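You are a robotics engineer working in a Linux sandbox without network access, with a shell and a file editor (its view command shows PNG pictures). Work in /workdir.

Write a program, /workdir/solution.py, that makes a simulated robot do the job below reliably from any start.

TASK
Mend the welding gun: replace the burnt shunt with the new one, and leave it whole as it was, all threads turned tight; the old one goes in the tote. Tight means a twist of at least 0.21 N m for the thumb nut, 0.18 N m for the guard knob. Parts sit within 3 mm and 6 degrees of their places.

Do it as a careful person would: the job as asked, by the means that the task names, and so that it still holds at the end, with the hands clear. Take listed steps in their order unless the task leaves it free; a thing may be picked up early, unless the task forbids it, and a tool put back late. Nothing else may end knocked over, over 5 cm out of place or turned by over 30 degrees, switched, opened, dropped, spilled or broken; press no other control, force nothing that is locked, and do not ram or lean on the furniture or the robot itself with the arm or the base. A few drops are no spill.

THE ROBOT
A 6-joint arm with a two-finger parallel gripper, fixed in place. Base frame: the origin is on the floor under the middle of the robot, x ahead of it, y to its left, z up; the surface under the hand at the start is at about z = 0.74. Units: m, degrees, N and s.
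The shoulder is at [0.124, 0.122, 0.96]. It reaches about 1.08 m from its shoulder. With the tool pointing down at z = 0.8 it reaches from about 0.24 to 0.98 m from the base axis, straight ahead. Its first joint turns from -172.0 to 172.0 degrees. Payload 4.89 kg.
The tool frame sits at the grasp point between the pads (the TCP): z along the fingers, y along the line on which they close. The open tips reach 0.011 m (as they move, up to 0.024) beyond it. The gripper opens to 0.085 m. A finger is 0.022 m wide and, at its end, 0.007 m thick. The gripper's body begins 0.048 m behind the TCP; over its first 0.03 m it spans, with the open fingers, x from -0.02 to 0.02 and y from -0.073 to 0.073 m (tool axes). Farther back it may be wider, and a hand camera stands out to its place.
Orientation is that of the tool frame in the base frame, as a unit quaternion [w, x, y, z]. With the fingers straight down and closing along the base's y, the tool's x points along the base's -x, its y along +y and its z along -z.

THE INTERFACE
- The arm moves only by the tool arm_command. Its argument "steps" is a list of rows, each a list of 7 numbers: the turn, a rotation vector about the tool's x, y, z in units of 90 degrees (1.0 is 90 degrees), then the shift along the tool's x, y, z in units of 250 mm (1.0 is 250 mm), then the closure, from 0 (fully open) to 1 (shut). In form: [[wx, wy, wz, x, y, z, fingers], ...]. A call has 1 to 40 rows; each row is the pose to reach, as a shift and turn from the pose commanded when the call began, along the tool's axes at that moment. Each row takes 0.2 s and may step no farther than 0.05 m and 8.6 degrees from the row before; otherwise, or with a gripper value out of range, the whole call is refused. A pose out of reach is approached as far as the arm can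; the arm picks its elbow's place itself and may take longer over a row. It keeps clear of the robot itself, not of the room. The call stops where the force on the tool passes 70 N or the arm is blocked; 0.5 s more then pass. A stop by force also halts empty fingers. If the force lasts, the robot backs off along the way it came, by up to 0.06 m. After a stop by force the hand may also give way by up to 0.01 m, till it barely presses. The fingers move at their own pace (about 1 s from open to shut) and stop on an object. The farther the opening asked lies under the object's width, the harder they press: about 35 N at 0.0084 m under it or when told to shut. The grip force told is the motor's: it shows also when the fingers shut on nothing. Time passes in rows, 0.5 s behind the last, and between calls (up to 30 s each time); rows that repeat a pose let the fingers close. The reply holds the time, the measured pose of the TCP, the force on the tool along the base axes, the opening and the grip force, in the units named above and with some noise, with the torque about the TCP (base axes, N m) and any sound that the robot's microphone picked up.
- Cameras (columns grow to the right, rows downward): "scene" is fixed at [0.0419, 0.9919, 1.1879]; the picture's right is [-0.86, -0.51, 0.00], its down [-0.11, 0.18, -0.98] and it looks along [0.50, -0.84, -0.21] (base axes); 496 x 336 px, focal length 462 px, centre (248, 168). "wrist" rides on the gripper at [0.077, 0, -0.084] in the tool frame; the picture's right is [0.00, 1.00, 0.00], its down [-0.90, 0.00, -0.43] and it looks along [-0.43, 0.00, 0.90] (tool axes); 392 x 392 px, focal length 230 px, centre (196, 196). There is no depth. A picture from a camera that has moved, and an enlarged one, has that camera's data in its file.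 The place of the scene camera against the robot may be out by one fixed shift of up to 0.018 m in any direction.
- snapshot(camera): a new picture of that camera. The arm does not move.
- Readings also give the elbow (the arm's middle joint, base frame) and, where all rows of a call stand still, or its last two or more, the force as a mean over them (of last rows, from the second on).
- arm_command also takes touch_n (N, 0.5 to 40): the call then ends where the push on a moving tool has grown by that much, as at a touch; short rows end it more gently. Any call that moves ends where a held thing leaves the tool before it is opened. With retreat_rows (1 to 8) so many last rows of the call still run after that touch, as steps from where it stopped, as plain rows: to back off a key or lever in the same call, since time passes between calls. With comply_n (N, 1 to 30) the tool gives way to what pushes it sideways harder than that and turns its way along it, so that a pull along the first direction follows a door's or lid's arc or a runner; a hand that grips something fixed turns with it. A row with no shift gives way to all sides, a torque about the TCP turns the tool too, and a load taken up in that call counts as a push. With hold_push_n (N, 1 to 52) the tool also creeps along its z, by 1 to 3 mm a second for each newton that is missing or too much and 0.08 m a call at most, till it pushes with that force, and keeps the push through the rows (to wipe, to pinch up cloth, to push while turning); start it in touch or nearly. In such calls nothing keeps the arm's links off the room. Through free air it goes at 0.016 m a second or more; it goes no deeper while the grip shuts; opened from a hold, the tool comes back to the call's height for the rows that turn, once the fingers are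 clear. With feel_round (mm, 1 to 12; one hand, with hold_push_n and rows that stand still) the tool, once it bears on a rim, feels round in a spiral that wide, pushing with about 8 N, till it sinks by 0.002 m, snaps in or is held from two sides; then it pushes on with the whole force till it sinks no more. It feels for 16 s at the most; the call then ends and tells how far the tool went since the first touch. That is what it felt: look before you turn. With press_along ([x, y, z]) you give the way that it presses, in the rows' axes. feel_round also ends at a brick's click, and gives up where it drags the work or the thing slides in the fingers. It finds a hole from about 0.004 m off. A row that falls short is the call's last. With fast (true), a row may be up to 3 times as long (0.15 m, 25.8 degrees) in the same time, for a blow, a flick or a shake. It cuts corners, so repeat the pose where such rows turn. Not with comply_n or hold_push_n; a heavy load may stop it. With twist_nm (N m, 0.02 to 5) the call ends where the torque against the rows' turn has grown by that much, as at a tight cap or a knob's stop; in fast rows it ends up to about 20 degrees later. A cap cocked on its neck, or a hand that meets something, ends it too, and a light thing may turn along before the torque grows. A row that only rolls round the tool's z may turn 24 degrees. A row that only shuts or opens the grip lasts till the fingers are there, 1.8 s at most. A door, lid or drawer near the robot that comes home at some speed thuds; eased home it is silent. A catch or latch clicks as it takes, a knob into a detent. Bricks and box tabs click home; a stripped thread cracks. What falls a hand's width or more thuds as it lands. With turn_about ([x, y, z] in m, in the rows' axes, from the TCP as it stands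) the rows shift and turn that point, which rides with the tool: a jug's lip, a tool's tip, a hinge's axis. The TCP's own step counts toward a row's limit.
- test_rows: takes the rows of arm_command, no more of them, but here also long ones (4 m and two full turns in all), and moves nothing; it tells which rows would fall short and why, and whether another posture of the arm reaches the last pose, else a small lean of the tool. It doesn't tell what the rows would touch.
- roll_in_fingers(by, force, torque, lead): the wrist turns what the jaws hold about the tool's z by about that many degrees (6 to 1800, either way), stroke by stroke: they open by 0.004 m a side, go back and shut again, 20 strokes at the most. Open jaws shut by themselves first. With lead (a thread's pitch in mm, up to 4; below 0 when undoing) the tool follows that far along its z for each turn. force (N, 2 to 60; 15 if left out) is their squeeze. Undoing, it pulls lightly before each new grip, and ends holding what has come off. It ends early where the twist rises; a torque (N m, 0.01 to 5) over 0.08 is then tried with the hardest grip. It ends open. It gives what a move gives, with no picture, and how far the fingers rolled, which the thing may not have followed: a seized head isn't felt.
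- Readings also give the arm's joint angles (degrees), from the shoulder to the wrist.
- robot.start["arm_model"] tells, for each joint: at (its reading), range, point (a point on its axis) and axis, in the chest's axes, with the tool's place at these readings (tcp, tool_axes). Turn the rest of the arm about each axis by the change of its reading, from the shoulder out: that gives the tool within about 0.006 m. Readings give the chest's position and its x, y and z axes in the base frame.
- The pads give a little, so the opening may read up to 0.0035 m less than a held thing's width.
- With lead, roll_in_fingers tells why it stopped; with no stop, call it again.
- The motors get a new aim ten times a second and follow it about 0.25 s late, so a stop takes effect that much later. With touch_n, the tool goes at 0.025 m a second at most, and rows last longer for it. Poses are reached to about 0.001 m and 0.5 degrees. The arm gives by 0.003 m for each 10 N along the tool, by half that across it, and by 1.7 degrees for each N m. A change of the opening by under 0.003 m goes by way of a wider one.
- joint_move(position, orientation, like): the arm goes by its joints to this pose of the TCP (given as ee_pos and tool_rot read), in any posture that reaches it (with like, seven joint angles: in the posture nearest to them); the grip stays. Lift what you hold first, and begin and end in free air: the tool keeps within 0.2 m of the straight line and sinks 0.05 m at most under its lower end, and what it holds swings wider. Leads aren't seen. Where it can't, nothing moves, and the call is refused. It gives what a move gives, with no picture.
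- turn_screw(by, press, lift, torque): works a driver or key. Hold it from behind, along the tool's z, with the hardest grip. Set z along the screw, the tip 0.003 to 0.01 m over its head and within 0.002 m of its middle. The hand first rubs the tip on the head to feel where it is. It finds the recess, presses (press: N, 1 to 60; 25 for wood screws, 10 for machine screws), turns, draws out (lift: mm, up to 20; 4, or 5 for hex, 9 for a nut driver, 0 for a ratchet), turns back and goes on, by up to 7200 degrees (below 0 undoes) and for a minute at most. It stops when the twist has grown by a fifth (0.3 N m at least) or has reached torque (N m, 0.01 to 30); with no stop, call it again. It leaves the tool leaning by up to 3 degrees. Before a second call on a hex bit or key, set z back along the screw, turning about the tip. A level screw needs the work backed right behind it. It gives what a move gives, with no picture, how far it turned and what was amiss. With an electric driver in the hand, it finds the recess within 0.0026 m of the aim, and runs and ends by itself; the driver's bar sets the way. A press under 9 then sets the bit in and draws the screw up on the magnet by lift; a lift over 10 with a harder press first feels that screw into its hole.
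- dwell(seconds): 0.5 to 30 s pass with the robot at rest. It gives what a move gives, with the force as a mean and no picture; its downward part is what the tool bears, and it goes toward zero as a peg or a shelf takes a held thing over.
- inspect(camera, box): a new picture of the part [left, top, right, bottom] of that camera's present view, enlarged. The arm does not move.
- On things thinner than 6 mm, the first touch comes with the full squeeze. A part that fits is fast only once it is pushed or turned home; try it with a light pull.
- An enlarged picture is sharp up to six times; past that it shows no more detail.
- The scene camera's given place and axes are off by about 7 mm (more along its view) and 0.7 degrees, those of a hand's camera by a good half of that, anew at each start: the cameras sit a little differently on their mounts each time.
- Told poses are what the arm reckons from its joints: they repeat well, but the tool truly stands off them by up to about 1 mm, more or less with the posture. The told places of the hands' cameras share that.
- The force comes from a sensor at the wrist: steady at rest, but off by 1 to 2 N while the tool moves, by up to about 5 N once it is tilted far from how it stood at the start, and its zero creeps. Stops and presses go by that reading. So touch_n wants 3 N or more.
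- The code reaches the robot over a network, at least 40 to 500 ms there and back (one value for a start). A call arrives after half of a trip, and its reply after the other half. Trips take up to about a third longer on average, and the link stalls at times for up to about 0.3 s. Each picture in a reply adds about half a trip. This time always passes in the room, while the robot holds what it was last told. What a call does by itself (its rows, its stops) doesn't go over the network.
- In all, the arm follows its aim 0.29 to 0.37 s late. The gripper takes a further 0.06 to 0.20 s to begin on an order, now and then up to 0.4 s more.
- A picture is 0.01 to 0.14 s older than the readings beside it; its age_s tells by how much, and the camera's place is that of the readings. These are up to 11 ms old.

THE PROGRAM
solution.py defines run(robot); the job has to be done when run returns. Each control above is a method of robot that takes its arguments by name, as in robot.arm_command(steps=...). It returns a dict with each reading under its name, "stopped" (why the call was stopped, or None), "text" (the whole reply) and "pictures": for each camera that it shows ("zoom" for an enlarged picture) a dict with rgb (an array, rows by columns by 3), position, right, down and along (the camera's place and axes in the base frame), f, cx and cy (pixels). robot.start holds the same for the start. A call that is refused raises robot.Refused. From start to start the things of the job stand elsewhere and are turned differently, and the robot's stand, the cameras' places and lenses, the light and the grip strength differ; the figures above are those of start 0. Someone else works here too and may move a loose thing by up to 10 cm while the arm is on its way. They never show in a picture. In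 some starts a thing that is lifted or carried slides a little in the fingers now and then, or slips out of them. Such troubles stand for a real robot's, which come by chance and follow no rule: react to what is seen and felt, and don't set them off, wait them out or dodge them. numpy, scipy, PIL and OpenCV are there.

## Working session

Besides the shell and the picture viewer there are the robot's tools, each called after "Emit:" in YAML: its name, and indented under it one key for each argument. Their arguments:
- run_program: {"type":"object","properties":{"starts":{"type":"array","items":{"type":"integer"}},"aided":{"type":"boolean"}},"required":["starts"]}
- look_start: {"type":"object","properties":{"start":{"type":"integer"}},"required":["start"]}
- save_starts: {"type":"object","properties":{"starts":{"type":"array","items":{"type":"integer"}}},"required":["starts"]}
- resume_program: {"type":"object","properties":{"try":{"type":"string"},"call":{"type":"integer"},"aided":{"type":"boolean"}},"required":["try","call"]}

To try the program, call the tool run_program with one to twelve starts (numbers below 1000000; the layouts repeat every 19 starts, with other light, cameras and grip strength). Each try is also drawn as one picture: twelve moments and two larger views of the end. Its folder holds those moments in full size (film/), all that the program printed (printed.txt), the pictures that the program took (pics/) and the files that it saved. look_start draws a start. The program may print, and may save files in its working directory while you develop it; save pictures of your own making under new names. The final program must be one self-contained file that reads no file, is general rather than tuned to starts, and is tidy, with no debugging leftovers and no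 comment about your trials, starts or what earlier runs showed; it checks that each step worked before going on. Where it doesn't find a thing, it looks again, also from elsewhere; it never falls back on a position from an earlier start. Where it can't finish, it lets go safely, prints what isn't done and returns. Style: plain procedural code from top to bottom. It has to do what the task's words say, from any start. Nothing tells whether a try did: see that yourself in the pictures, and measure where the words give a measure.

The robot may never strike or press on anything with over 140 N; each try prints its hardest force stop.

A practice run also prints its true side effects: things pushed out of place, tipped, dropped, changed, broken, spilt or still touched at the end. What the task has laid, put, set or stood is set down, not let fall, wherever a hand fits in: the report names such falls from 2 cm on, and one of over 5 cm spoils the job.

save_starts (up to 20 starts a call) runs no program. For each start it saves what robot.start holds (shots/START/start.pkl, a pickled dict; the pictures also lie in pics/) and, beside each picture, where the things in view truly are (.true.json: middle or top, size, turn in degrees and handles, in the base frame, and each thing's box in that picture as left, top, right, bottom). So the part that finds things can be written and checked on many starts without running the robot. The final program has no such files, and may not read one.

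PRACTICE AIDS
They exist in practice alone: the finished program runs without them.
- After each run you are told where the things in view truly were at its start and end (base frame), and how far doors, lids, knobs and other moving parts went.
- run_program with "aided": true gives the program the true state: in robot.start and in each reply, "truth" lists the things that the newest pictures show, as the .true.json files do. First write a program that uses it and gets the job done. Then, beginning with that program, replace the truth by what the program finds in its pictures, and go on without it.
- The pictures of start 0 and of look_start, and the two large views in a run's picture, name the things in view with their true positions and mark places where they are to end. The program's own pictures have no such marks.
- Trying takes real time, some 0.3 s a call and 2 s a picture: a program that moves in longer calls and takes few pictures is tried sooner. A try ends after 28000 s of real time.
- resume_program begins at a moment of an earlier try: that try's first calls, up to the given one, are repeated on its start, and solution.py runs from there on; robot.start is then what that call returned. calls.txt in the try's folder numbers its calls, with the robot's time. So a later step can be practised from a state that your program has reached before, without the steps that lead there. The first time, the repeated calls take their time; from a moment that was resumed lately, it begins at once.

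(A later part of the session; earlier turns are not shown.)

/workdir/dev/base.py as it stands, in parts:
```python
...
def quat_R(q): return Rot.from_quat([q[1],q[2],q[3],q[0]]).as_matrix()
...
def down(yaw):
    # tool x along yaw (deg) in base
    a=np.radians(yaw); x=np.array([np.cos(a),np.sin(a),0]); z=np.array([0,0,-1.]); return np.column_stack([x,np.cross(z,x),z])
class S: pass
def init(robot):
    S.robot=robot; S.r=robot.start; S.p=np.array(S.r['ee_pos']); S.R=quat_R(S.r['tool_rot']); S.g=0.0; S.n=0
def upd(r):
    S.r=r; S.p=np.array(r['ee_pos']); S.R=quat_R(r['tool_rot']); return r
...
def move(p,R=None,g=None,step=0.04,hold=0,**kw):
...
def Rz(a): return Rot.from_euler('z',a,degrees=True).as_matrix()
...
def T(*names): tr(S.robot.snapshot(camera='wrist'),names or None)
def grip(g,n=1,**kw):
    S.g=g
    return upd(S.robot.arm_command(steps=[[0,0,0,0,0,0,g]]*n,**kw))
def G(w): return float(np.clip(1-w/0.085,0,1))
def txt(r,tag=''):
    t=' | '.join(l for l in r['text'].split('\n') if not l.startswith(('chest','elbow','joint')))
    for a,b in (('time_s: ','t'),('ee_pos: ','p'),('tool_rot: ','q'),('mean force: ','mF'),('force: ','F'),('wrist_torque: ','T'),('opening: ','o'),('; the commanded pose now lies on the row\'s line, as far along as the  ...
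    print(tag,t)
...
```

Emit:
resume_program:
  try: "007_start0"
  call: 182
  aided: true

```text
start 0: the program ran to its end; ended at 1128 s after 31 calls; force stops 0; side effects: none; picture: runs/008_start0/film.png
truly, at the start (base frame, m): new shunt middle [0.738, 0.238, 0.761], turned 24.0 degrees; pressure washer middle [0.545, 0.0, 0.821], turned -90.0 degrees; shunt guard middle [0.61, 0.0, 0.844], turned -90.0 degrees; guard knob middle [0.61, -0.052, 0.872], turned -90.0 degrees; burnt shunt middle [0.61, 0.0, 0.831], turned -90.0 degrees; tote top [0.665, -0.395, 0.744], turned -85.0 degrees
truly, at the end (base frame, m): new shunt middle [0.611, 0.0, 0.831], turned 90.0 degrees; pressure washer middle [0.544, 0.0, 0.821], turned -90.0 degrees; pressure washer middle [0.35, -0.29, 0.745], turned -90.0 degrees; shunt guard middle [0.421, 0.1, 0.762], turned -90.0 degrees; thumb nut middle [0.545, 0.0, 0.835], turned -159.0 degrees; thumb nut middle [0.35, -0.29, 0.759], turned 5.0 degrees; guard knob middle [0.42, -0.15, 0.751], turned -90.0 degrees; burnt shunt middle [0.665, -0.394, 0.765], turned -175.0 degrees; tote top [0.665, -0.395, 0.744], turned -85.0 degrees; tote middle [0.665, -0.395, 0.757], turned -85.0 degrees; leaflet middle [0.984, 0.045, 0.873], turned -89.0 degrees
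pick t922.9 | p[0.3503, -0.2198, 0.766] | q[-0.001, 0.001, 1.0, -0.001] | F[0.0, 0.0, 1.1] | mF[-0.13, -0.01, 1.0] | T[0.04, 0.02, 0.0] | o0.0309 | grip_F34.9
 t928.8 | p[0.5453, -0.0002, 0.8753] | q[-0.001, 0.001, 1.0, -0.001] | F[0.4, 0.0, 0.0] | mF[0.59, -0.26, -0.25] | T[0.0, 0.07, 0.01] | o0.0309 | grip_F34.8
     pressure washer [0.545, 0.0, 0.854] -90.0 0 [0.849, 0.859]
     pressure washer [0.35, -0.29, 0.745] -90.0 0 [0.74, 0.75]
 t931.4 | p[0.5444, 0.0, 0.8418] | q[0.0, 0.001, 1.0, -0.001] | F[-0.3, -0.6, 1.2] | T[0.08, -0.05, 0.0] | o0.0309 | grip_F34.6 | stopped in row 2: touch
     pressure washer [0.544, 0.0, 0.821] -90.0 0 [0.816, 0.826]
     pressure washer [0.35, -0.29, 0.745] -90.0 0 [0.74, 0.75]
pick t941.4 | p[0.4195, -0.22, 0.7663] | q[0.0, 0.001, 1.0, -0.001] | F[0.0, -0.4, 1.0] | mF[0.0, -0.23, 1.04] | T[0.07, 0.03, 0.01] | o0.0297 | grip_F34.8
 t947.1 | p[0.545, 0.0006, 0.8747] | q[0.002, 0.001, 1.0, 0.002] | F[0.1, 0.0, -0.1] | mF[0.55, -0.16, -0.44] | T[0.02, 0.03, 0.0] | o0.0297 | grip_F34.7
     thumb nut [0.546, 0.001, 0.857] 45.0 0 [0.848, 0.867]
     thumb nut [0.35, -0.29, 0.759] 5.0 0 [0.75, 0.768]
 t948.8 | p[0.5453, -0.0002, 0.8633] | q[0.002, 0.001, 1.0, 0.002] | F[-2.5, 0.7, -0.3] | T[0.03, 0.13, -0.02] | o0.0291 | grip_F35.4 | stopped in row 1: touch
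     thumb nut [0.546, 0.0, 0.847] 44.0 0 [0.838, 0.856]
     thumb nut [0.35, -0.29, 0.759] 5.0 0 [0.75, 0.768]
 t1015.1 | p[0.545, 0.0, 0.8613] | q[0.007, 0.996, 0.093, -0.005] | F[0.8, 0.5, 0.3] | mF[0.44, 0.36, 0.36] | T[-0.04, 0.12, -0.01] | o0.0444 | grip_F0.1 | fingers rolled: 1070.0 | strokes: 7
     thumb nut [0.545, 0.0, 0.839] 52.0 0 [0.83, 0.848]
     thumb nut [0.35, -0.29, 0.759] 5.0 0 [0.75, 0.768]
 t1080.2 | p[0.545, -0.0, 0.8598] | q[0.007, 0.996, 0.093, -0.005] | F[0.3, 0.7, 0.8] | mF[0.29, 0.5, 0.8] | T[-0.09, 0.06, 0.0] | o0.0441 | grip_F0.2 | fingers rolled: 900.0 | strokes: 6
     thumb nut [0.545, 0.0, 0.836] -133.0 0 [0.827, 0.845]
     thumb nut [0.35, -0.29, 0.759] 5.0 0 [0.75, 0.768]
 t1127.3 | p[0.5451, 0.0001, 0.8596] | q[0.001, 0.138, 0.99, -0.006] | F[0.0, 0.4, 0.6] | mF[0.03, 0.45, 0.7] | T[-0.05, 0.01, -0.01] | o0.0429 | grip_F0.1 | fingers rolled: 380.0 | strokes: 5 | stopped: the twist at the wrist rose to the torque asked for
     thumb nut [0.545, 0.0, 0.835] -159.0 0 [0.826, 0.844]
     thumb nut [0.35, -0.29, 0.759] 5.0 0 [0.75, 0.768]
```

```bash
cd /workdir; d=$(ls -d runs/* | tail -1); echo $d; cd $d; cat printed.txt | head -24; tail -3 calls.txt
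```

```text
runs/008_start0
pick t922.9 | p[0.3503, -0.2198, 0.766] | q[-0.001, 0.001, 1.0, -0.001] | F[0.0, 0.0, 1.1] | mF[-0.13, -0.01, 1.0] | T[0.04, 0.02, 0.0] | o0.0309 | grip_F34.9
 t928.8 | p[0.5453, -0.0002, 0.8753] | q[-0.001, 0.001, 1.0, -0.001] | F[0.4, 0.0, 0.0] | mF[0.59, -0.26, -0.25] | T[0.0, 0.07, 0.01] | o0.0309 | grip_F34.8
     pressure washer [0.545, 0.0, 0.854] -90.0 0 [0.849, 0.859]
     pressure washer [0.35, -0.29, 0.745] -90.0 0 [0.74, 0.75]
 t931.4 | p[0.5444, 0.0, 0.8418] | q[0.0, 0.001, 1.0, -0.001] | F[-0.3, -0.6, 1.2] | T[0.08, -0.05, 0.0] | o0.0309 | grip_F34.6 | stopped in row 2: touch
     pressure washer [0.544, 0.0, 0.821] -90.0 0 [0.816, 0.826]
     pressure washer [0.35, -0.29, 0.745] -90.0 0 [0.74, 0.75]
pick t941.4 | p[0.4195, -0.22, 0.7663] | q[0.0, 0.001, 1.0, -0.001] | F[0.0, -0.4, 1.0] | mF[0.0, -0.23, 1.04] | T[0.07, 0.03, 0.01] | o0.0297 | grip_F34.8
 t947.1 | p[0.545, 0.0006, 0.8747] | q[0.002, 0.001, 1.0, 0.002] | F[0.1, 0.0, -0.1] | mF[0.55, -0.16, -0.44] | T[0.02, 0.03, 0.0] | o0.0297 | grip_F34.7
     thumb nut [0.546, 0.001, 0.857] 45.0 0 [0.848, 0.867]
     thumb nut [0.35, -0.29, 0.759] 5.0 0 [0.75, 0.768]
 t948.8 | p[0.5453, -0.0002, 0.8633] | q[0.002, 0.001, 1.0, 0.002] | F[-2.5, 0.7, -0.3] | T[0.03, 0.13, -0.02] | o0.0291 | grip_F35.4 | stopped in row 1: touch
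     thumb nut [0.546, 0.0, 0.847] 44.0 0 [0.838, 0.856]
     thumb nut [0.35, -0.29, 0.759] 5.0 0 [0.75, 0.768]
 t1015.1 | p[0.545, 0.0, 0.8613] | q[0.007, 0.996, 0.093, -0.005] | F[0.8, 0.5, 0.3] | mF[0.44, 0.36, 0.36] | T[-0.04, 0.12, -0.01] | o0.0444 | grip_F0.1 | fingers rolled: 1070.0 | strokes: 7
     thumb nut [0.545, 0.0, 0.839] 52.0 0 [0.83, 0.848]
     thumb nut [0.35, -0.29, 0.759] 5.0 0 [0.75, 0.768]
 t1080.2 | p[0.545, -0.0, 0.8598] | q[0.007, 0.996, 0.093, -0.005] | F[0.3, 0.7, 0.8] | mF[0.29, 0.5, 0.8] | T[-0.09, 0.06, 0.0] | o0.0441 | grip_F0.2 | fingers rolled: 900.0 | strokes: 6
     thumb nut [0.545, 0.0, 0.836] -133.0 0 [0.827, 0.845]
     thumb nut [0.35, -0.29, 0.759] 5.0 0 [0.75, 0.768]
 t1127.3 | p[0.5451, 0.0001, 0.8596] | q[0.001, 0.138, 0.99, -0.006] | F[0.0, 0.4, 0.6] | mF[0.03, 0.45, 0.7] | T[-0.05, 0.01, -0.01] | o0.0429 | grip_F0.1 | fingers rolled: 380.0 | strokes: 5 | stopped: the twist at the wrist rose to the torque asked for
     thumb nut [0.545, 0.0, 0.835] -159.0 0 [0.826, 0.844]
     thumb nut [0.35, -0.29, 0.759] 5.0 0 [0.75, 0.768]
211 1127.3 s roll_in_fingers
212 1127.4 s snapshot
213 1127.6 s snapshot
```

```bash
cd /workdir; cat > dev/ex8.py <<'EOF'
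def run(robot):
    init(robot)
    cp=S.p.copy(); cR=S.R.copy()
    def rep(tag,r):
        R=quat_R(r['tool_rot']); print(tag,'dp',np.round((np.array(r['ee_pos'])-cp)*1000,1),'dR',np.round(Rot.from_matrix(R@cR.T).as_rotvec(degrees=True),2),end=' ')
        if r.get('pictures'):
            c=r['pictures']['wrist']; C=np.column_stack([c['right'],c['down'],c['along']])
            print('cam in tool',np.round(R.T@(c['position']-r['ee_pos'])*1000,1),np.round(Rot.from_matrix(R.T@C).as_rotvec(degrees=True),2),'| in cmd',np.round(cR.T@(c['position']-cp)*1000,1),np.round(Rot.from_matrix(cR.T@C).as_rotvec(degrees=True),2),end='')
        print()
    def go(p,R,hold=0):
        nonlocal cp,cR
        d=cR.T@(np.array(p)-cp); w=Rot.from_matrix(cR.T@R).as_rotvec(degrees=True)
        n=max(1,int(np.ceil(max(np.linalg.norm(d)/0.04,np.linalg.norm(w)/8))))
        rows=[[*(w*i/n/90),*(d*i/n/0.25),0] for i in range(1,n+1)]; rows+=[rows[-1]]*hold
        r=robot.arm_command(steps=[[float(x) for x in row] for row in rows]); cp=np.array(p); cR=R; rep('go',r)
    go([0.61,0,0.93],down(180))
    for i in range(3): rep('  s',robot.snapshot(camera='wrist'))
    for i in range(3): go(cp,cR)
    rep('  s',robot.snapshot(camera='wrist'))
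    go([0.545,0,0.93],down(180),2); rep('  s',robot.snapshot(camera='wrist'))
    go([0.545,0,0.90],down(180),2); rep('  s',robot.snapshot(camera='wrist'))
    go([0.5453,0,0.90],down(180),2);go([0.5456,0,0.90],down(180),2);go([0.5459,0,0.90],down(180),2);go([0.5462,0,0.90],down(180),2)
    go([0.61,0,0.95],down(90),2); rep('  s',robot.snapshot(camera='wrist'))
    go([0.61,0,0.95],down(30),2); rep('  s',robot.snapshot(camera='wrist'))
    go([0.42,-0.3,0.95],down(180),2); rep('  s',robot.snapshot(camera='wrist'))
    go([0.8,-0.3,0.95],down(180),2); rep('  s',robot.snapshot(camera='wrist'))
    go([0.61,0,0.93],down(180),2);rep('  s',robot.snapshot(camera='wrist'))
    print(robot.test_rows(steps=[[0,0,0,-2.0,0,0,0],[0,0,0,0,0,0,0],[0,0,1.99,0,0,0,0]]))
    print(robot.test_rows(steps=[[0,0,0,-0.4,0,0,0]]))
EOF
cat dev/base.py dev/ex8.py > solution.py; cat > dev/lay.py <<'EOF'
import json,pickle,numpy as np,cv2
def truth(i):
    d={}
    for c in ('scene','wrist'):
        for t in json.load(open(f'/workdir/shots/{i}/pics/000_{c}.true.json'))['things']: d[t['name']]=t
    return d
if __name__=='__main__':
  tiles=[]
  for i in range(19):
    d=truth(i); g=d['shunt guard']; c=np.array(g['centre'][:2]); a=np.radians(g['yaw']+90)
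    M=np.array([[np.cos(a),np.sin(a)],[-np.sin(a),np.cos(a)]])
    f=lambda p: np.round(M@(np.array(p[:2])-c),3)
    t=d.get('tote')
    print(i,'base',f([0,0]),'dist',np.round(np.linalg.norm(c),2),'shunt',f(d['new shunt']['centre']),(d['new shunt']['yaw']-g['yaw'])%180,'r',np.round(np.linalg.norm(d['new shunt']['centre'][:2]),2),'tote',(f(t.get('top',t.get('centre'))),(t['yaw']-g['yaw']+90)%180-90,np.round(np.linalg.norm(t.get('top',t.get('centre'))[:2]),2)) if t else None)
    s=pickle.load(open(f'/workdir/shots/{i}/start.pkl','rb')); p=s['pictures']['scene']
    U,V=np.meshgrid(np.linspace(0.7,-0.7,350),np.linspace(0.95,-0.95,475),indexing='ij')
    P=np.dstack([c[0]+M[0,0]*U+M[1,0]*V,c[1]+M[0,1]*U+M[1,1]*V,0*U+0.74])-p['position']
    z=P@p['along']; im=cv2.remap(p['rgb'],(p['cx']+p['f']*(P@p['right'])/z).astype('f4'),(p['cy']+p['f']*(P@p['down'])/z).astype('f4'),cv2.INTER_LINEAR)
    b=f([0,0]); cv2.circle(im,(int((0.95-b[1])*250),int((0.7-b[0])*250)),225,(0,255,0),1)
    tiles.append(im)
  tiles.append(tiles[0]*0)
  cv2.imwrite('/tmp/m.png',np.vstack([np.hstack(tiles[k:k+4]) for k in range(0,20,4)])[:,:,::-1])
EOF
python3 dev/lay.py | sed 's/np.float64//g; s/array//g'
```

```text
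0 base [-0.61  0.  ] dist 0.61 shunt [0.128 0.238] 114.0 r 0.78 tote (([ 0.055, -0.395]), 5.0, (0.77))
1 base [-0.66 -0.05] dist 0.66 shunt [-0.062  0.325] 8.0 r 0.71 tote (([ 0.059, -0.379]), 32.0, (0.79))
2 base [-0.66 -0.  ] dist 0.66 shunt [0.045 0.319] 63.0 r 0.77 tote (([ 0.088, -0.411]), -14.0, (0.85))
3 base [-0.66  0.15] dist 0.68 shunt [0.023 0.262] 178.0 r 0.69 tote (([ 0.128, -0.319]), -29.0, (0.92))
4 base [-0.61 -0.1 ] dist 0.62 shunt [-0.088  0.217] 176.0 r 0.61 tote (([ 0.069, -0.378]), -8.0, (0.73))
5 base [-0.66 -0.15] dist 0.68 shunt [-0.166  0.097] 59.0 r 0.55 tote (([ 0.11 , -0.334]), 27.0, (0.79))
6 base [-0.61  0.05] dist 0.61 shunt [0.035 0.233] 1.0 r 0.67 tote (([ 0.198, -0.245]), -29.0, (0.86))
7 base [-0.76  -0.001] dist 0.76 shunt [-0.002  0.332] 71.0 r 0.83 tote None
8 base [-0.66 -0.1 ] dist 0.67 shunt [0.13  0.255] 124.0 r 0.87 tote (([ 0.136, -0.395]), -29.0, (0.85))
9 base [-0.71 -0.  ] dist 0.71 shunt [0.157 0.293] 35.0 r 0.92 tote (([ 0.096, -0.335]), -18.0, (0.87))
10 base [-0.71  0.  ] dist 0.71 shunt [-0.004  0.305] 24.0 r 0.77 tote (([ 0.098, -0.392]), -26.0, (0.9))
11 base [-0.71 -0.15] dist 0.73 shunt [-0.199  0.227] 29.0 r 0.64 tote (([ 0.123, -0.33 ]), 26.0, (0.85))
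12 base [-0.71  -0.049] dist 0.71 shunt [0.077 0.257] 11.0 r 0.84 tote (([ 0.081, -0.323]), 16.0, (0.84))
13 base [-0.71   0.049] dist 0.71 shunt [-0.129  0.28 ] 70.0 r 0.63 tote (([ 0.045, -0.387]), 11.0, (0.87))
14 base [-0.71  -0.049] dist 0.71 shunt [-0.03   0.301] 45.0 r 0.77 tote (([ 0.077, -0.368]), -3.0, (0.85))
15 base [0.791 0.   ] dist 0.79 shunt [0.157 0.214] 150.0 r 0.67 tote (([ 0.052, -0.32 ]), 2.0, (0.81))
16 base [-0.76  0.05] dist 0.76 shunt [-0.157  0.204] 15.0 r 0.62 tote (([ 0.05 , -0.359]), 28.0, (0.91))
17 base [-0.61  0.05] dist 0.61 shunt [-0.187  0.308] 38.0 r 0.5 tote (([ 0.18 , -0.325]), -20.0, (0.87))
18 base [-0.76 -0.05] dist 0.76 shunt [-0.066  0.368] 26.0 r 0.81 tote (([ 0.191, -0.24 ]), -15.0, (0.97))
```

Emit:
run_program:
  starts: [0]
  aided: true

```text
start 0: the program crashed; ended at 2 s after 2 calls; force stops 0; side effects: none; picture: runs/009_start0/film.png
truly, at the start (base frame, m): new shunt middle [0.738, 0.238, 0.761], turned 24.0 degrees; pressure washer middle [0.545, 0.0, 0.821], turned -90.0 degrees; shunt guard middle [0.61, 0.0, 0.844], turned -90.0 degrees; guard knob middle [0.61, -0.052, 0.872], turned -90.0 degrees; burnt shunt middle [0.61, 0.0, 0.831], turned -90.0 degrees; tote top [0.665, -0.395, 0.744], turned -85.0 degrees
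truly, at the end (base frame, m): new shunt middle [0.738, 0.238, 0.761], turned 24.0 degrees; pressure washer middle [0.545, 0.0, 0.821], turned -90.0 degrees; shunt guard middle [0.61, 0.0, 0.844], turned -90.0 degrees; guard knob middle [0.61, -0.052, 0.872], turned -90.0 degrees; burnt shunt middle [0.61, 0.0, 0.831], turned -90.0 degrees; tote top [0.665, -0.395, 0.744], turned -85.0 degrees; leaflet middle [0.984, 0.045, 0.873], turned -89.0 degrees; tote middle [0.665, -0.395, 0.757], turned -85.0 degrees
go dp [ 0.1  0.4 -0.1] dR [0. 0. 0.] 
Traceback (most recent call last):
  File "solution.py", line 85, in run
    for i in range(3): rep('  s',robot.snapshot(camera='wrist'))
                       ~~~^^^^^^^^^^^^^^^^^^^^^^^^^^^^^^^^^^^^^^
  File "solution.py", line 73, in rep
    R=quat_R(r['tool_rot']); print(tag,'dp',np.round((np.array(r['ee_pos'])-cp)*1000,1),'dR',np.round(Rot.from_matrix(R@cR.T).as_rotvec(degrees=True),2),end=' ')
             ~^^^^^^^^^^^^
KeyError: 'tool_rot'
```

```bash
cd /workdir; d=$(ls -d runs/* | tail -1); echo $d; cd $d; cat printed.txt | head -18
```

```text
runs/009_start0
go dp [ 0.1  0.4 -0.1] dR [0. 0. 0.] 
Traceback (most recent call last):
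  File "solution.py", line 85, in run
    for i in range(3): rep('  s',robot.snapshot(camera='wrist'))
                       ~~~^^^^^^^^^^^^^^^^^^^^^^^^^^^^^^^^^^^^^^
  File "solution.py", line 73, in rep
    R=quat_R(r['tool_rot']); print(tag,'dp',np.round((np.array(r['ee_pos'])-cp)*1000,1),'dR',np.round(Rot.from_matrix(R@cR.T).as_rotvec(degrees=True),2),end=' ')
             ~^^^^^^^^^^^^
KeyError: 'tool_rot'
```

View /tmp/m.png

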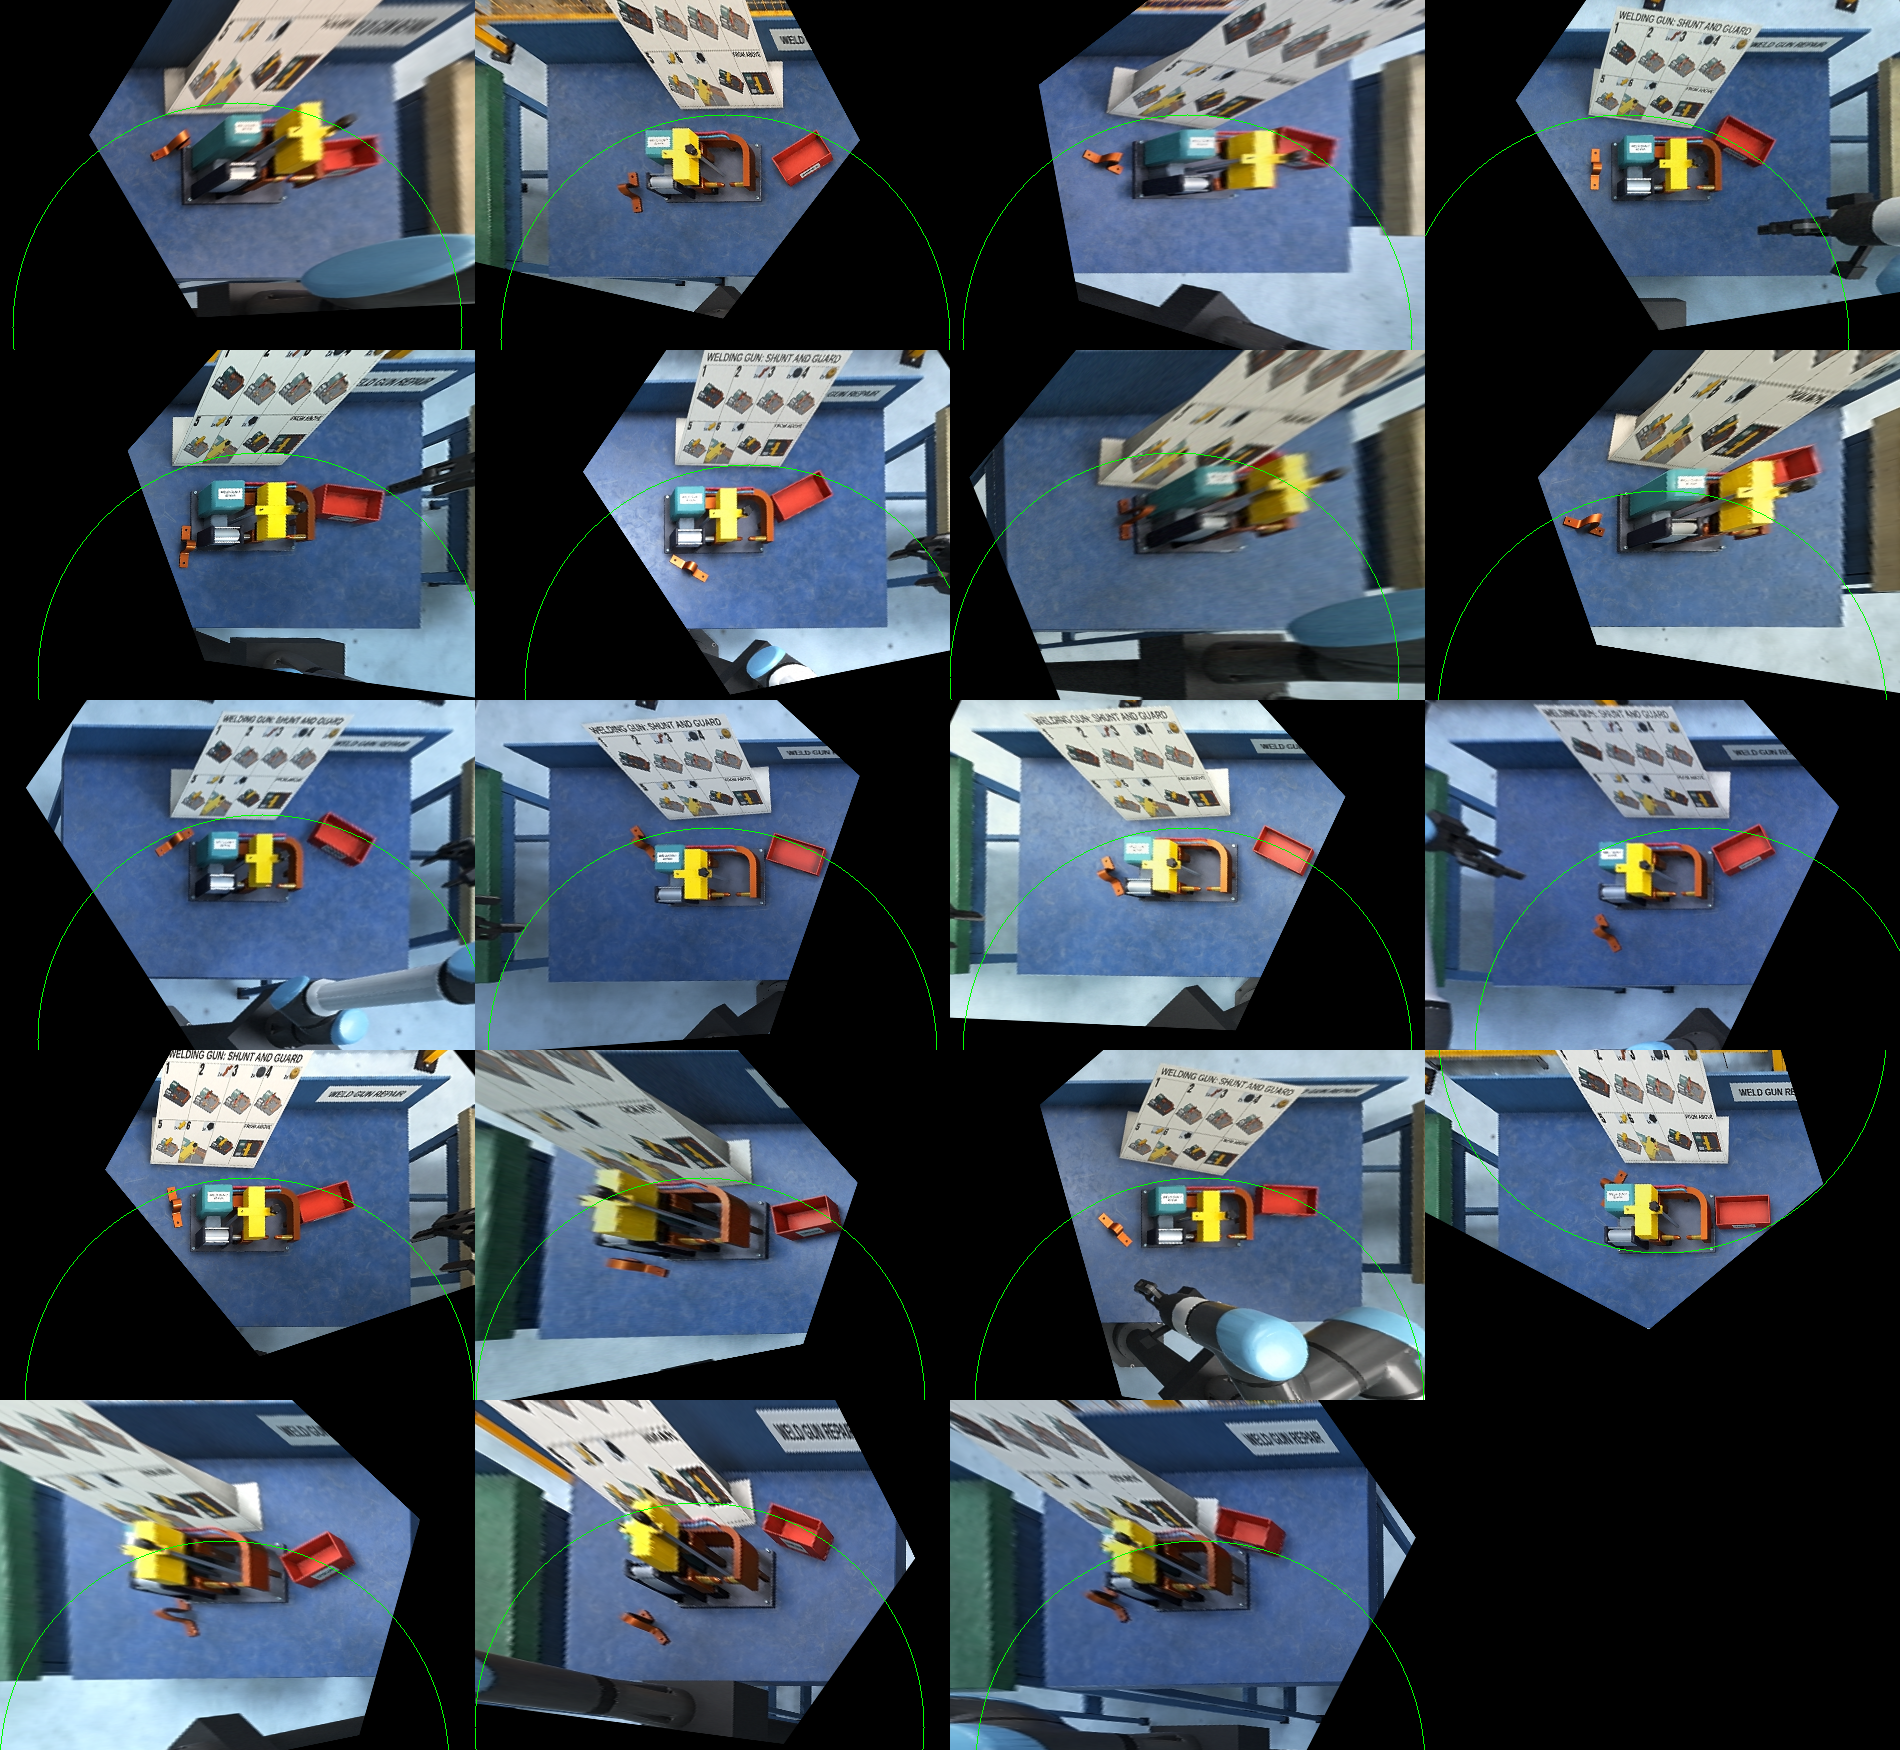

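```bash
cd /workdir; python3 - <<'EOF'
s=open('dev/ex8.py').read()
s=s.replace("""    def rep(tag,r):
""","""    last={}
    def rep(tag,r):
        if 'tool_rot' in r: last.update(r)
        else: r={**last,**r}
""")
open('dev/ex8.py','w').write(s)
EOF
cat dev/base.py dev/ex8.py > solution.py
```

```text
(no output)
```

Emit:
run_program:
  starts: [0]

```text
start 0: the program ran to its end; ended at 34 s after 28 calls; force stops 0; side effects: none; picture: runs/010_start0/film.png
truly, at the start (base frame, m): new shunt middle [0.738, 0.238, 0.761], turned 24.0 degrees; pressure washer middle [0.545, 0.0, 0.821], turned -90.0 degrees; shunt guard middle [0.61, 0.0, 0.844], turned -90.0 degrees; guard knob middle [0.61, -0.052, 0.872], turned -90.0 degrees; burnt shunt middle [0.61, 0.0, 0.831], turned -90.0 degrees; tote top [0.665, -0.395, 0.744], turned -85.0 degrees
truly, at the end (base frame, m): new shunt middle [0.738, 0.238, 0.761], turned 24.0 degrees; pressure washer middle [0.545, 0.0, 0.821], turned -90.0 degrees; shunt guard middle [0.61, 0.0, 0.844], turned -90.0 degrees; guard knob middle [0.61, -0.052, 0.872], turned -90.0 degrees; burnt shunt middle [0.61, 0.0, 0.831], turned -90.0 degrees; tote top [0.665, -0.395, 0.744], turned -85.0 degrees; leaflet middle [0.984, 0.045, 0.873], turned -89.0 degrees; tote middle [0.665, -0.395, 0.757], turned -85.0 degrees
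0.1] dR [0. 0. 0.] cam in tool [ 76.5   0.2 -84.1] [-20.06 -19.91  88.47] | in cmd [ 76.4   0.6 -84. ] [-20.06 -19.91  88.47]
  s dp [ 0.1  0.4 -0.1] dR [0. 0. 0.] cam in tool [ 76.5   0.3 -84.1] [-20.07 -19.91  88.47] | in cmd [ 76.4   0.7 -84. ] [-20.07 -19.91  88.47]
go dp [ 0.1  0.3 -0.1] dR [0. 0. 0.] 
go dp [ 0.1  0.3 -0.1] dR [0. 0. 0.] 
go dp [ 0.1  0.3 -0.1] dR [0. 0. 0.] 
  s dp [ 0.1  0.3 -0.1] dR [0. 0. 0.] cam in tool [ 76.5   0.4 -84.1] [-20.05 -19.9   88.47] | in cmd [ 76.4   0.7 -84. ] [-20.05 -19.9   88.47]
go dp [ 0.2  0.1 -0.3] dR [0. 0. 0.] 
  s dp [ 0.2  0.1 -0.3] dR [0. 0. 0.] cam in tool [ 76.5   0.6 -83.9] [-20.06 -19.94  88.46] | in cmd [ 76.3   0.7 -83.6] [-20.06 -19.94  88.46]
go dp [ 0.5  0.1 -0.1] dR [0. 0. 0.] 
  s dp [ 0.5  0.1 -0.1] dR [0. 0. 0.] cam in tool [ 76.8   0.4 -84.1] [-20.06 -19.91  88.46] | in cmd [ 76.3   0.5 -84. ] [-20.06 -19.91  88.46]
go dp [0.2 0.1 0. ] dR [0. 0. 0.] 
go dp [-0.1  0.1  0. ] dR [0. 0. 0.] 
go dp [0.3 0.8 0. ] dR [0. 0. 0.] 
go dp [0.  0.8 0. ] dR [0. 0. 0.] 
go dp [-0.2  0.3  0.5] dR [-0.16  0.    0.  ] 
  s dp [-0.2  0.3  0.5] dR [-0.16  0.    0.  ] cam in tool [ 77.2   0.2 -84. ] [-19.86 -19.81  88.37] | in cmd [ 77.7  -0.  -84.3] [-19.98 -19.93  88.35]
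go dp [-0.1  0.3 -0.2] dR [-0.03  0.11 -0.09] 
  s dp [-0.1  0.3 -0.2] dR [-0.03  0.11 -0.09] cam in tool [ 77.4  -0.4 -84.1] [-19.89 -19.98  88.38] | in cmd [ 77.6  -0.6 -83.8] [-19.94 -20.11  88.45]
go dp [-0.2  0.3  0.1] dR [ 0.34 -0.   -0.11] 
  s dp [-0.2  0.3  0.1] dR [ 0.34 -0.   -0.11] cam in tool [ 76.5   0.7 -84.1] [-19.99 -19.98  88.36] | in cmd [ 76.7   0.6 -84.2] [-20.25 -19.75  88.55]
go dp [0.  0.4 0.2] dR [ 0.34 -0.   -0.11] 
  s dp [0.  0.4 0.2] dR [ 0.34 -0.   -0.11] cam in tool [ 76.5   0.3 -84.2] [-19.98 -19.97  88.39] | in cmd [ 76.5   0.3 -84.4] [-20.24 -19.73  88.58]
go dp [0.1 0.  0.2] dR [ 0.34 -0.   -0.11] 
  s dp [0.1 0.  0.2] dR [ 0.34 -0.   -0.11] cam in tool [ 76.5   0.8 -84. ] [-20.01 -19.96  88.4 ] | in cmd [ 76.4   0.4 -84.2] [-20.26 -19.72  88.59]
{'stopped': None, 'text': 'would fall short: row 1, 2 (row 1: joint 3 at its end (1 is at the shoulder); short by 0.15 m and 0.0 degrees; another posture of the arm reaches the last pose)', 'would fall short': 'row 1, 2 (row 1: joint 3 at its end (1 is at the shoulder); short by 0.15 m and 0.0 degrees; another posture of the arm reaches the last pose)', 'pictures': {}}
{'stopped': None, 'text': 'every row is in reach', 'every row is in reach': '', 'pictures': {}}
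```

```bash
cd /workdir; d=$(ls -d runs/* | tail -1); echo $d; cd $d; cat printed.txt | head -12
```

```text
runs/010_start0
go dp [ 0.1  0.4 -0.1] dR [0. 0. 0.] 
  s dp [ 0.1  0.4 -0.1] dR [0. 0. 0.] cam in tool [ 76.5   0.2 -84.1] [-20.04 -19.89  88.46] | in cmd [ 76.4   0.6 -84. ] [-20.04 -19.89  88.46]
  s dp [ 0.1  0.4 -0.1] dR [0. 0. 0.] cam in tool [ 76.5   0.2 -84.1] [-20.06 -19.91  88.47] | in cmd [ 76.4   0.6 -84. ] [-20.06 -19.91  88.47]
  s dp [ 0.1  0.4 -0.1] dR [0. 0. 0.] cam in tool [ 76.5   0.3 -84.1] [-20.07 -19.91  88.47] | in cmd [ 76.4   0.7 -84. ] [-20.07 -19.91  88.47]
go dp [ 0.1  0.3 -0.1] dR [0. 0. 0.] 
go dp [ 0.1  0.3 -0.1] dR [0. 0. 0.] 
go dp [ 0.1  0.3 -0.1] dR [0. 0. 0.] 
  s dp [ 0.1  0.3 -0.1] dR [0. 0. 0.] cam in tool [ 76.5   0.4 -84.1] [-20.05 -19.9   88.47] | in cmd [ 76.4   0.7 -84. ] [-20.05 -19.9   88.47]
go dp [ 0.2  0.1 -0.3] dR [0. 0. 0.] 
  s dp [ 0.2  0.1 -0.3] dR [0. 0. 0.] cam in tool [ 76.5   0.6 -83.9] [-20.06 -19.94  88.46] | in cmd [ 76.3   0.7 -83.6] [-20.06 -19.94  88.46]
go dp [ 0.5  0.1 -0.1] dR [0. 0. 0.] 
  s dp [ 0.5  0.1 -0.1] dR [0. 0. 0.] cam in tool [ 76.8   0.4 -84.1] [-20.06 -19.91  88.46] | in cmd [ 76.3   0.5 -84. ] [-20.06 -19.91  88.46]
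```

```bash
cd /workdir; cat > dev/ex9.py <<'EOF'
def run(robot):
    init(robot) if 'ee_pos' in robot.start else None
    S.robot=robot
    r=upd(robot.arm_command(steps=[[0,0,0,0,0,0,G(0.045)]]))
    S.g=G(0.045)
    r=move([0.545,0,0.853],down(150),hold=2); txt(r)
    def turn(a,n=1,**kw):
        r=upd(robot.arm_command(steps=[[0,0,a*i/n/90,0,0,0,1] for i in range(1,n+1)]+[[0,0,a/90,0,0,0,1]]*2,**kw))
        tz=[r['wrist_torque'][2]]+[robot.arm_command(steps=[[0,0,0,0,0,0,1]])['wrist_torque'][2] for i in range(2)]
        x=S.R[:,0]
        t=[t for t in robot.snapshot(camera='wrist')['truth'] if 'nut' in t['name'] and t['centre'][2]>0.8]
        print('yaw %.1f'%np.degrees(np.arctan2(x[1],x[0])),'Tz',tz,'F',r['force'],'o',r['opening'],r['stopped'],[(k['yaw'],k['centre']) for k in t],[l for l in r['text'].split('\n') if 'sound' in l or 'heard' in l])
    r=grip(1.0); txt(r)
    for i in range(4): turn(2)
    turn(-8,2)
    for i in range(5): turn(-3)
    turn(-30,4)
    for i in range(14): turn(6,2)
    txt(S.r)
EOF
cat dev/base.py dev/ex9.py > solution.py
```

```text
(no output)
```

Emit:
resume_program:
  try: "008_start0"
  call: 211
  aided: true

```text
start 0: the program ran to its end; ended at 1226 s after 103 calls; force stops 0; side effects: wg nut0 is still touched; picture: runs/011_start0/film.png
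truly, at the start (base frame, m): new shunt middle [0.738, 0.238, 0.761], turned 24.0 degrees; pressure washer middle [0.545, 0.0, 0.821], turned -90.0 degrees; shunt guard middle [0.61, 0.0, 0.844], turned -90.0 degrees; guard knob middle [0.61, -0.052, 0.872], turned -90.0 degrees; burnt shunt middle [0.61, 0.0, 0.831], turned -90.0 degrees; tote top [0.665, -0.395, 0.744], turned -85.0 degrees
truly, at the end (base frame, m): new shunt middle [0.611, 0.0, 0.831], turned 90.0 degrees; pressure washer middle [0.544, 0.0, 0.821], turned -90.0 degrees; pressure washer middle [0.35, -0.29, 0.745], turned -90.0 degrees; shunt guard middle [0.421, 0.1, 0.762], turned -90.0 degrees; thumb nut middle [0.545, 0.0, 0.835], turned -168.0 degrees; thumb nut middle [0.35, -0.29, 0.759], turned 5.0 degrees; guard knob middle [0.42, -0.15, 0.751], turned -90.0 degrees; burnt shunt middle [0.665, -0.394, 0.765], turned -175.0 degrees; tote top [0.665, -0.395, 0.744], turned -85.0 degrees; tote middle [0.665, -0.395, 0.757], turned -85.0 degrees; leaflet middle [0.984, 0.045, 0.873], turned -89.0 degrees
45, 0.0, 0.835])] []
yaw 144.4 Tz [0.23, 0.16, 0.07] F [0.5, 0.0, 0.8] o 0.03 None [(-160.0, [0.545, 0.0, 0.835])] []
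yaw 142.5 Tz [0.17, 0.15, 0.12] F [-0.7, 3.1, 0.8] o 0.03 None [(-160.0, [0.545, 0.0, 0.835])] []
yaw 150.0 Tz [-0.08, -0.02, 0.06] F [-1.3, 3.4, -0.1] o 0.03 None [(-159.0, [0.545, 0.0, 0.835])] []
yaw 152.6 Tz [-0.17, 0.03, 0.14] F [0.4, 1.0, -1.5] o 0.0297 None [(-159.0, [0.545, 0.0, 0.835])] []
yaw 155.9 Tz [-0.12, 0.02, 0.19] F [-0.5, 0.7, -0.9] o 0.0297 None [(-159.0, [0.545, 0.0, 0.835])] []
yaw 158.8 Tz [-0.1, -0.01, 0.07] F [-1.6, 0.3, -0.3] o 0.0291 None [(-159.0, [0.545, 0.0, 0.835])] []
yaw 162.1 Tz [-0.06, 0.18, 0.09] F [0.5, 0.3, -0.6] o 0.0288 None [(-159.0, [0.545, 0.0, 0.835])] []
yaw 164.5 Tz [-0.21, -0.1, -0.21] F [0.8, 1.3, -2.2] o 0.0285 None [(-159.0, [0.545, 0.0, 0.835])] []
yaw -165.1 Tz [-0.03, -0.01, -0.01] F [0.1, 0.4, -0.9] o 0.0285 None [(-129.0, [0.545, 0.0, 0.835])] []
yaw -170.8 Tz [0.09, 0.06, 0.03] F [-0.1, 0.2, -1.2] o 0.0285 None [(-135.0, [0.545, 0.0, 0.835])] []
yaw -176.8 Tz [0.03, 0.17, 0.16] F [0.0, 0.2, -1.4] o 0.0285 None [(-141.0, [0.545, 0.0, 0.835])] []
yaw 177.4 Tz [0.09, -0.04, 0.0] F [0.0, -1.5, -1.5] o 0.0285 None [(-147.0, [0.545, 0.0, 0.835])] []
yaw 171.6 Tz [0.16, 0.07, 0.23] F [-1.4, -0.5, -0.1] o 0.0285 None [(-152.0, [0.545, 0.0, 0.835])] []
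yaw 165.6 Tz [0.36, 0.05, 0.28] F [-0.5, 0.3, -1.1] o 0.0288 None [(-157.0, [0.545, 0.0, 0.835])] []
yaw 160.0 Tz [0.58, 0.25, 0.45] F [0.4, 0.2, -5.3] o 0.0288 None [(-162.0, [0.545, 0.0, 0.835])] []
yaw 154.1 Tz [0.59, 0.29, 0.4] F [0.4, 0.0, -2.0] o 0.0291 None [(-166.0, [0.545, 0.0, 0.835])] []
yaw 148.0 Tz [0.37, 0.29, 0.06] F [-1.0, -0.2, -3.3] o 0.0297 None [(-166.0, [0.545, 0.0, 0.835])] []
yaw 141.5 Tz [0.28, 0.11, 0.13] F [1.8, -2.6, -5.5] o 0.03 None [(-166.0, [0.545, 0.0, 0.835])] []
yaw 135.5 Tz [0.16, -0.02, 0.01] F [1.2, -0.6, -5.2] o 0.0297 None [(-166.0, [0.545, 0.0, 0.835])] []
yaw 129.1 Tz [0.12, -0.04, -0.2] F [-0.2, 0.3, -4.6] o 0.0291 None [(-166.0, [0.545, 0.0, 0.835])] []
yaw 123.4 Tz [0.21, -0.04, -0.2] F [-0.1, 0.3, -4.8] o 0.0288 None [(-166.0, [0.545, 0.0, 0.835])] []
yaw 118.2 Tz [0.65, 0.3, 0.33] F [1.6, -0.4, -7.3] o 0.0288 None [(-167.0, [0.545, 0.0, 0.835])] []
yaw 111.9 Tz [0.33, 0.22, 0.26] F [-0.8, 0.2, -3.2] o 0.0297 None [(-168.0, [0.545, 0.0, 0.835])] []
 t1223.8 | p[0.5448, 0.0005, 0.8521] | q[-0.001, 0.56, 0.829, 0.0] | F[-0.8, 0.2, -3.2] | mF[0.0, 0.08, -4.75] | T[-0.05, 0.27, 0.33] | o0.0297 | grip_F35.2
```

```bash
cd /workdir; d=$(ls -d runs/* | tail -1); echo $d; cd $d; cat printed.txt | head -6
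```

```text
runs/011_start0
 t1130.5 | p[0.5447, 0.0002, 0.8531] | q[-0.001, 0.26, 0.966, -0.001] | F[0.1, 0.6, 1.0] | mF[0.03, 0.38, 1.1] | T[-0.09, 0.03, 0.0] | o0.0447 | grip_F0.0
 t1132.1 | p[0.5446, 0.0, 0.8532] | q[-0.001, 0.26, 0.966, -0.002] | F[1.0, 0.0, 1.2] | mF[0.0, 0.05, 1.27] | T[0.0, 0.09, 0.04] | o0.03 | grip_F34.2
yaw 148.3 Tz [0.28, -0.05, 0.13] F [-0.1, 0.9, 0.9] o 0.03 None [(-159.0, [0.545, 0.0, 0.835])] []
yaw 146.6 Tz [0.26, 0.22, 0.18] F [0.1, 0.4, 0.7] o 0.03 None [(-160.0, [0.545, 0.0, 0.835])] []
yaw 144.4 Tz [0.23, 0.16, 0.07] F [0.5, 0.0, 0.8] o 0.03 None [(-160.0, [0.545, 0.0, 0.835])] []
yaw 142.5 Tz [0.17, 0.15, 0.12] F [-0.7, 3.1, 0.8] o 0.03 None [(-160.0, [0.545, 0.0, 0.835])] []
```

```bash
cd /workdir; python3 - <<'EOF'
import pickle,numpy as np
from scipy.spatial.transform import Rotation as Rot
A=[]
for i in range(19):
    s=pickle.load(open(f'shots/{i}/start.pkl','rb')); q=s['tool_rot']; R=Rot.from_quat([*q[1:],q[0]]).as_matrix(); c=s['pictures']['wrist']
    A.append(np.r_[R.T@(c['position']-s['ee_pos'])*1000,R.T@c['along'],R.T@c['right']])
print(np.round(np.mean(A,0),4),np.round(np.std(A,0),4))
EOF
cat > dev/ex10.py <<'EOF'
LOG=[]
def tt(r,name):
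    for t in r['truth']:
        if t['name']==name: return t
def rec(name,box=None):
    r=S.robot.snapshot(camera='wrist') if box is None else S.robot.inspect(camera='wrist',box=box)
    pic=list(r['pictures'].values())[0]
    LOG.append(dict(name=name,pic=pic,p=S.p,R=S.R,truth=r['truth'],opening=S.r['opening']))
    return r
def goy(p,yaw,g=None,**kw):
    # split so that yaw never takes the short way across the joint limit
    while abs(yaw-S.yaw)>100:
        f=100/abs(yaw-S.yaw); S.yaw+=np.sign(yaw-S.yaw)*100
        move(S.p+(np.array(p)-S.p)*f,down(S.yaw),g)
    S.yaw=yaw
    return move(p,down(yaw),g,**kw)
def home(p): return np.degrees(np.arctan2(p[1],p[0]))+168
def near(y,h,per=180): return h+(y-h+per/2)%per-per/2
def run(robot):
    init(robot); S.yaw=180
    try: body(robot)
    finally: pickle.dump(LOG,open('log.pkl','wb'))
def body(robot):
    g=tt(robot.start,'shunt guard'); c=np.array(g['centre'])*[1,1,0]; a=g['yaw']+90
    U=Rz(a)[:,0]; V=Rz(a)[:,1]; Z=np.array([0,0,1.])
    y0=near(a,home(c)); d=Rz(y0)[:,0]
    goy(c+Z*1.1,y0)
    for k,dy in enumerate((-90,0,90)):
        r=goy(c+Z*0.97+[0.004,-0.003,0],y0+dy,hold=1); rec('cal%d'%k)
    goy(c+Z*0.925-0.02*d,y0,hold=1); rec('cal3')
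    goy(c+Z*1.1,y0)
    seen={}
    for k,v in enumerate((-0.27,0.27)):
        p=c+V*v+U*(-0.12 if d@U<0 else 0.16)
        goy(p+Z*1.13,y0,hold=1); r=rec('over%d'%k)
        for t in r['truth']: seen.setdefault(t['name'],t)
    t=seen['tote']; tp=np.array(t.get('top',t.get('centre')))*[1,1,0]
    s=seen['new shunt']
    for k in range(2):
        sp=np.array(s['centre'])*[1,1,0]; ys=near(s['yaw']+90,home(sp))
        if k==0: goy(sp+Z*1.0,ys)
        goy(sp+Z*0.89,ys,g=G(0.048),hold=1); r=rec('shunt%d'%k); s2=tt(r,'new shunt')
        if s2['centre']==s['centre']: break
        print('MOVED',s,s2); s=s2
    r=goy(sp+Z*0.793,ys,touch_n=5); txt(r,'down'); rec('shunt_open')
    r=grip(1.0); txt(r,'grip')
    def inhand(tag):
        r=rec(tag); t=tt(r,'new shunt')
        print(tag,'t',S.r['time_s'],'o',S.r['opening'],S.r['stopped'],t and (np.round(S.R.T@(np.array(t['centre'])-S.p)*1000,1),(t['yaw']+90-S.yaw+90)%180-90,t['tilt']))
    goy(sp+Z*0.82,ys,hold=1); inhand('h0')
    for k,(p,y) in enumerate([(sp+Z*0.95,ys),(c+Z*0.95,y0),(sp+Z*0.95,ys),(sp+Z*0.82,ys)]):
        r=goy(p,y,hold=1); inhand('h%d'%(k+1))
        if r['stopped']: txt(r); break
    else:
        r=goy(sp+Z*0.785,ys,touch_n=5); grip(G(0.048))
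    goy(S.p*[1,1,0]+Z*1.0,ys,g=S.g); rec('after')
    yt=near(t['yaw'],home(tp))
    r=goy(tp+Z*0.93,yt,g=0,hold=1); txt(r,'tote'); rec('tote')
EOF
cat dev/base.py dev/ex10.py > solution.py
```

```text
[ 7.69509e+01  1.14000e-02 -8.41129e+01 -4.30500e-01 -5.00000e-04
  9.02600e-01 -2.00000e-04  1.00000e+00  5.00000e-04] [0.3417 0.3863 0.2343 0.0008 0.0011 0.0004 0.0009 0.     0.0012]
```

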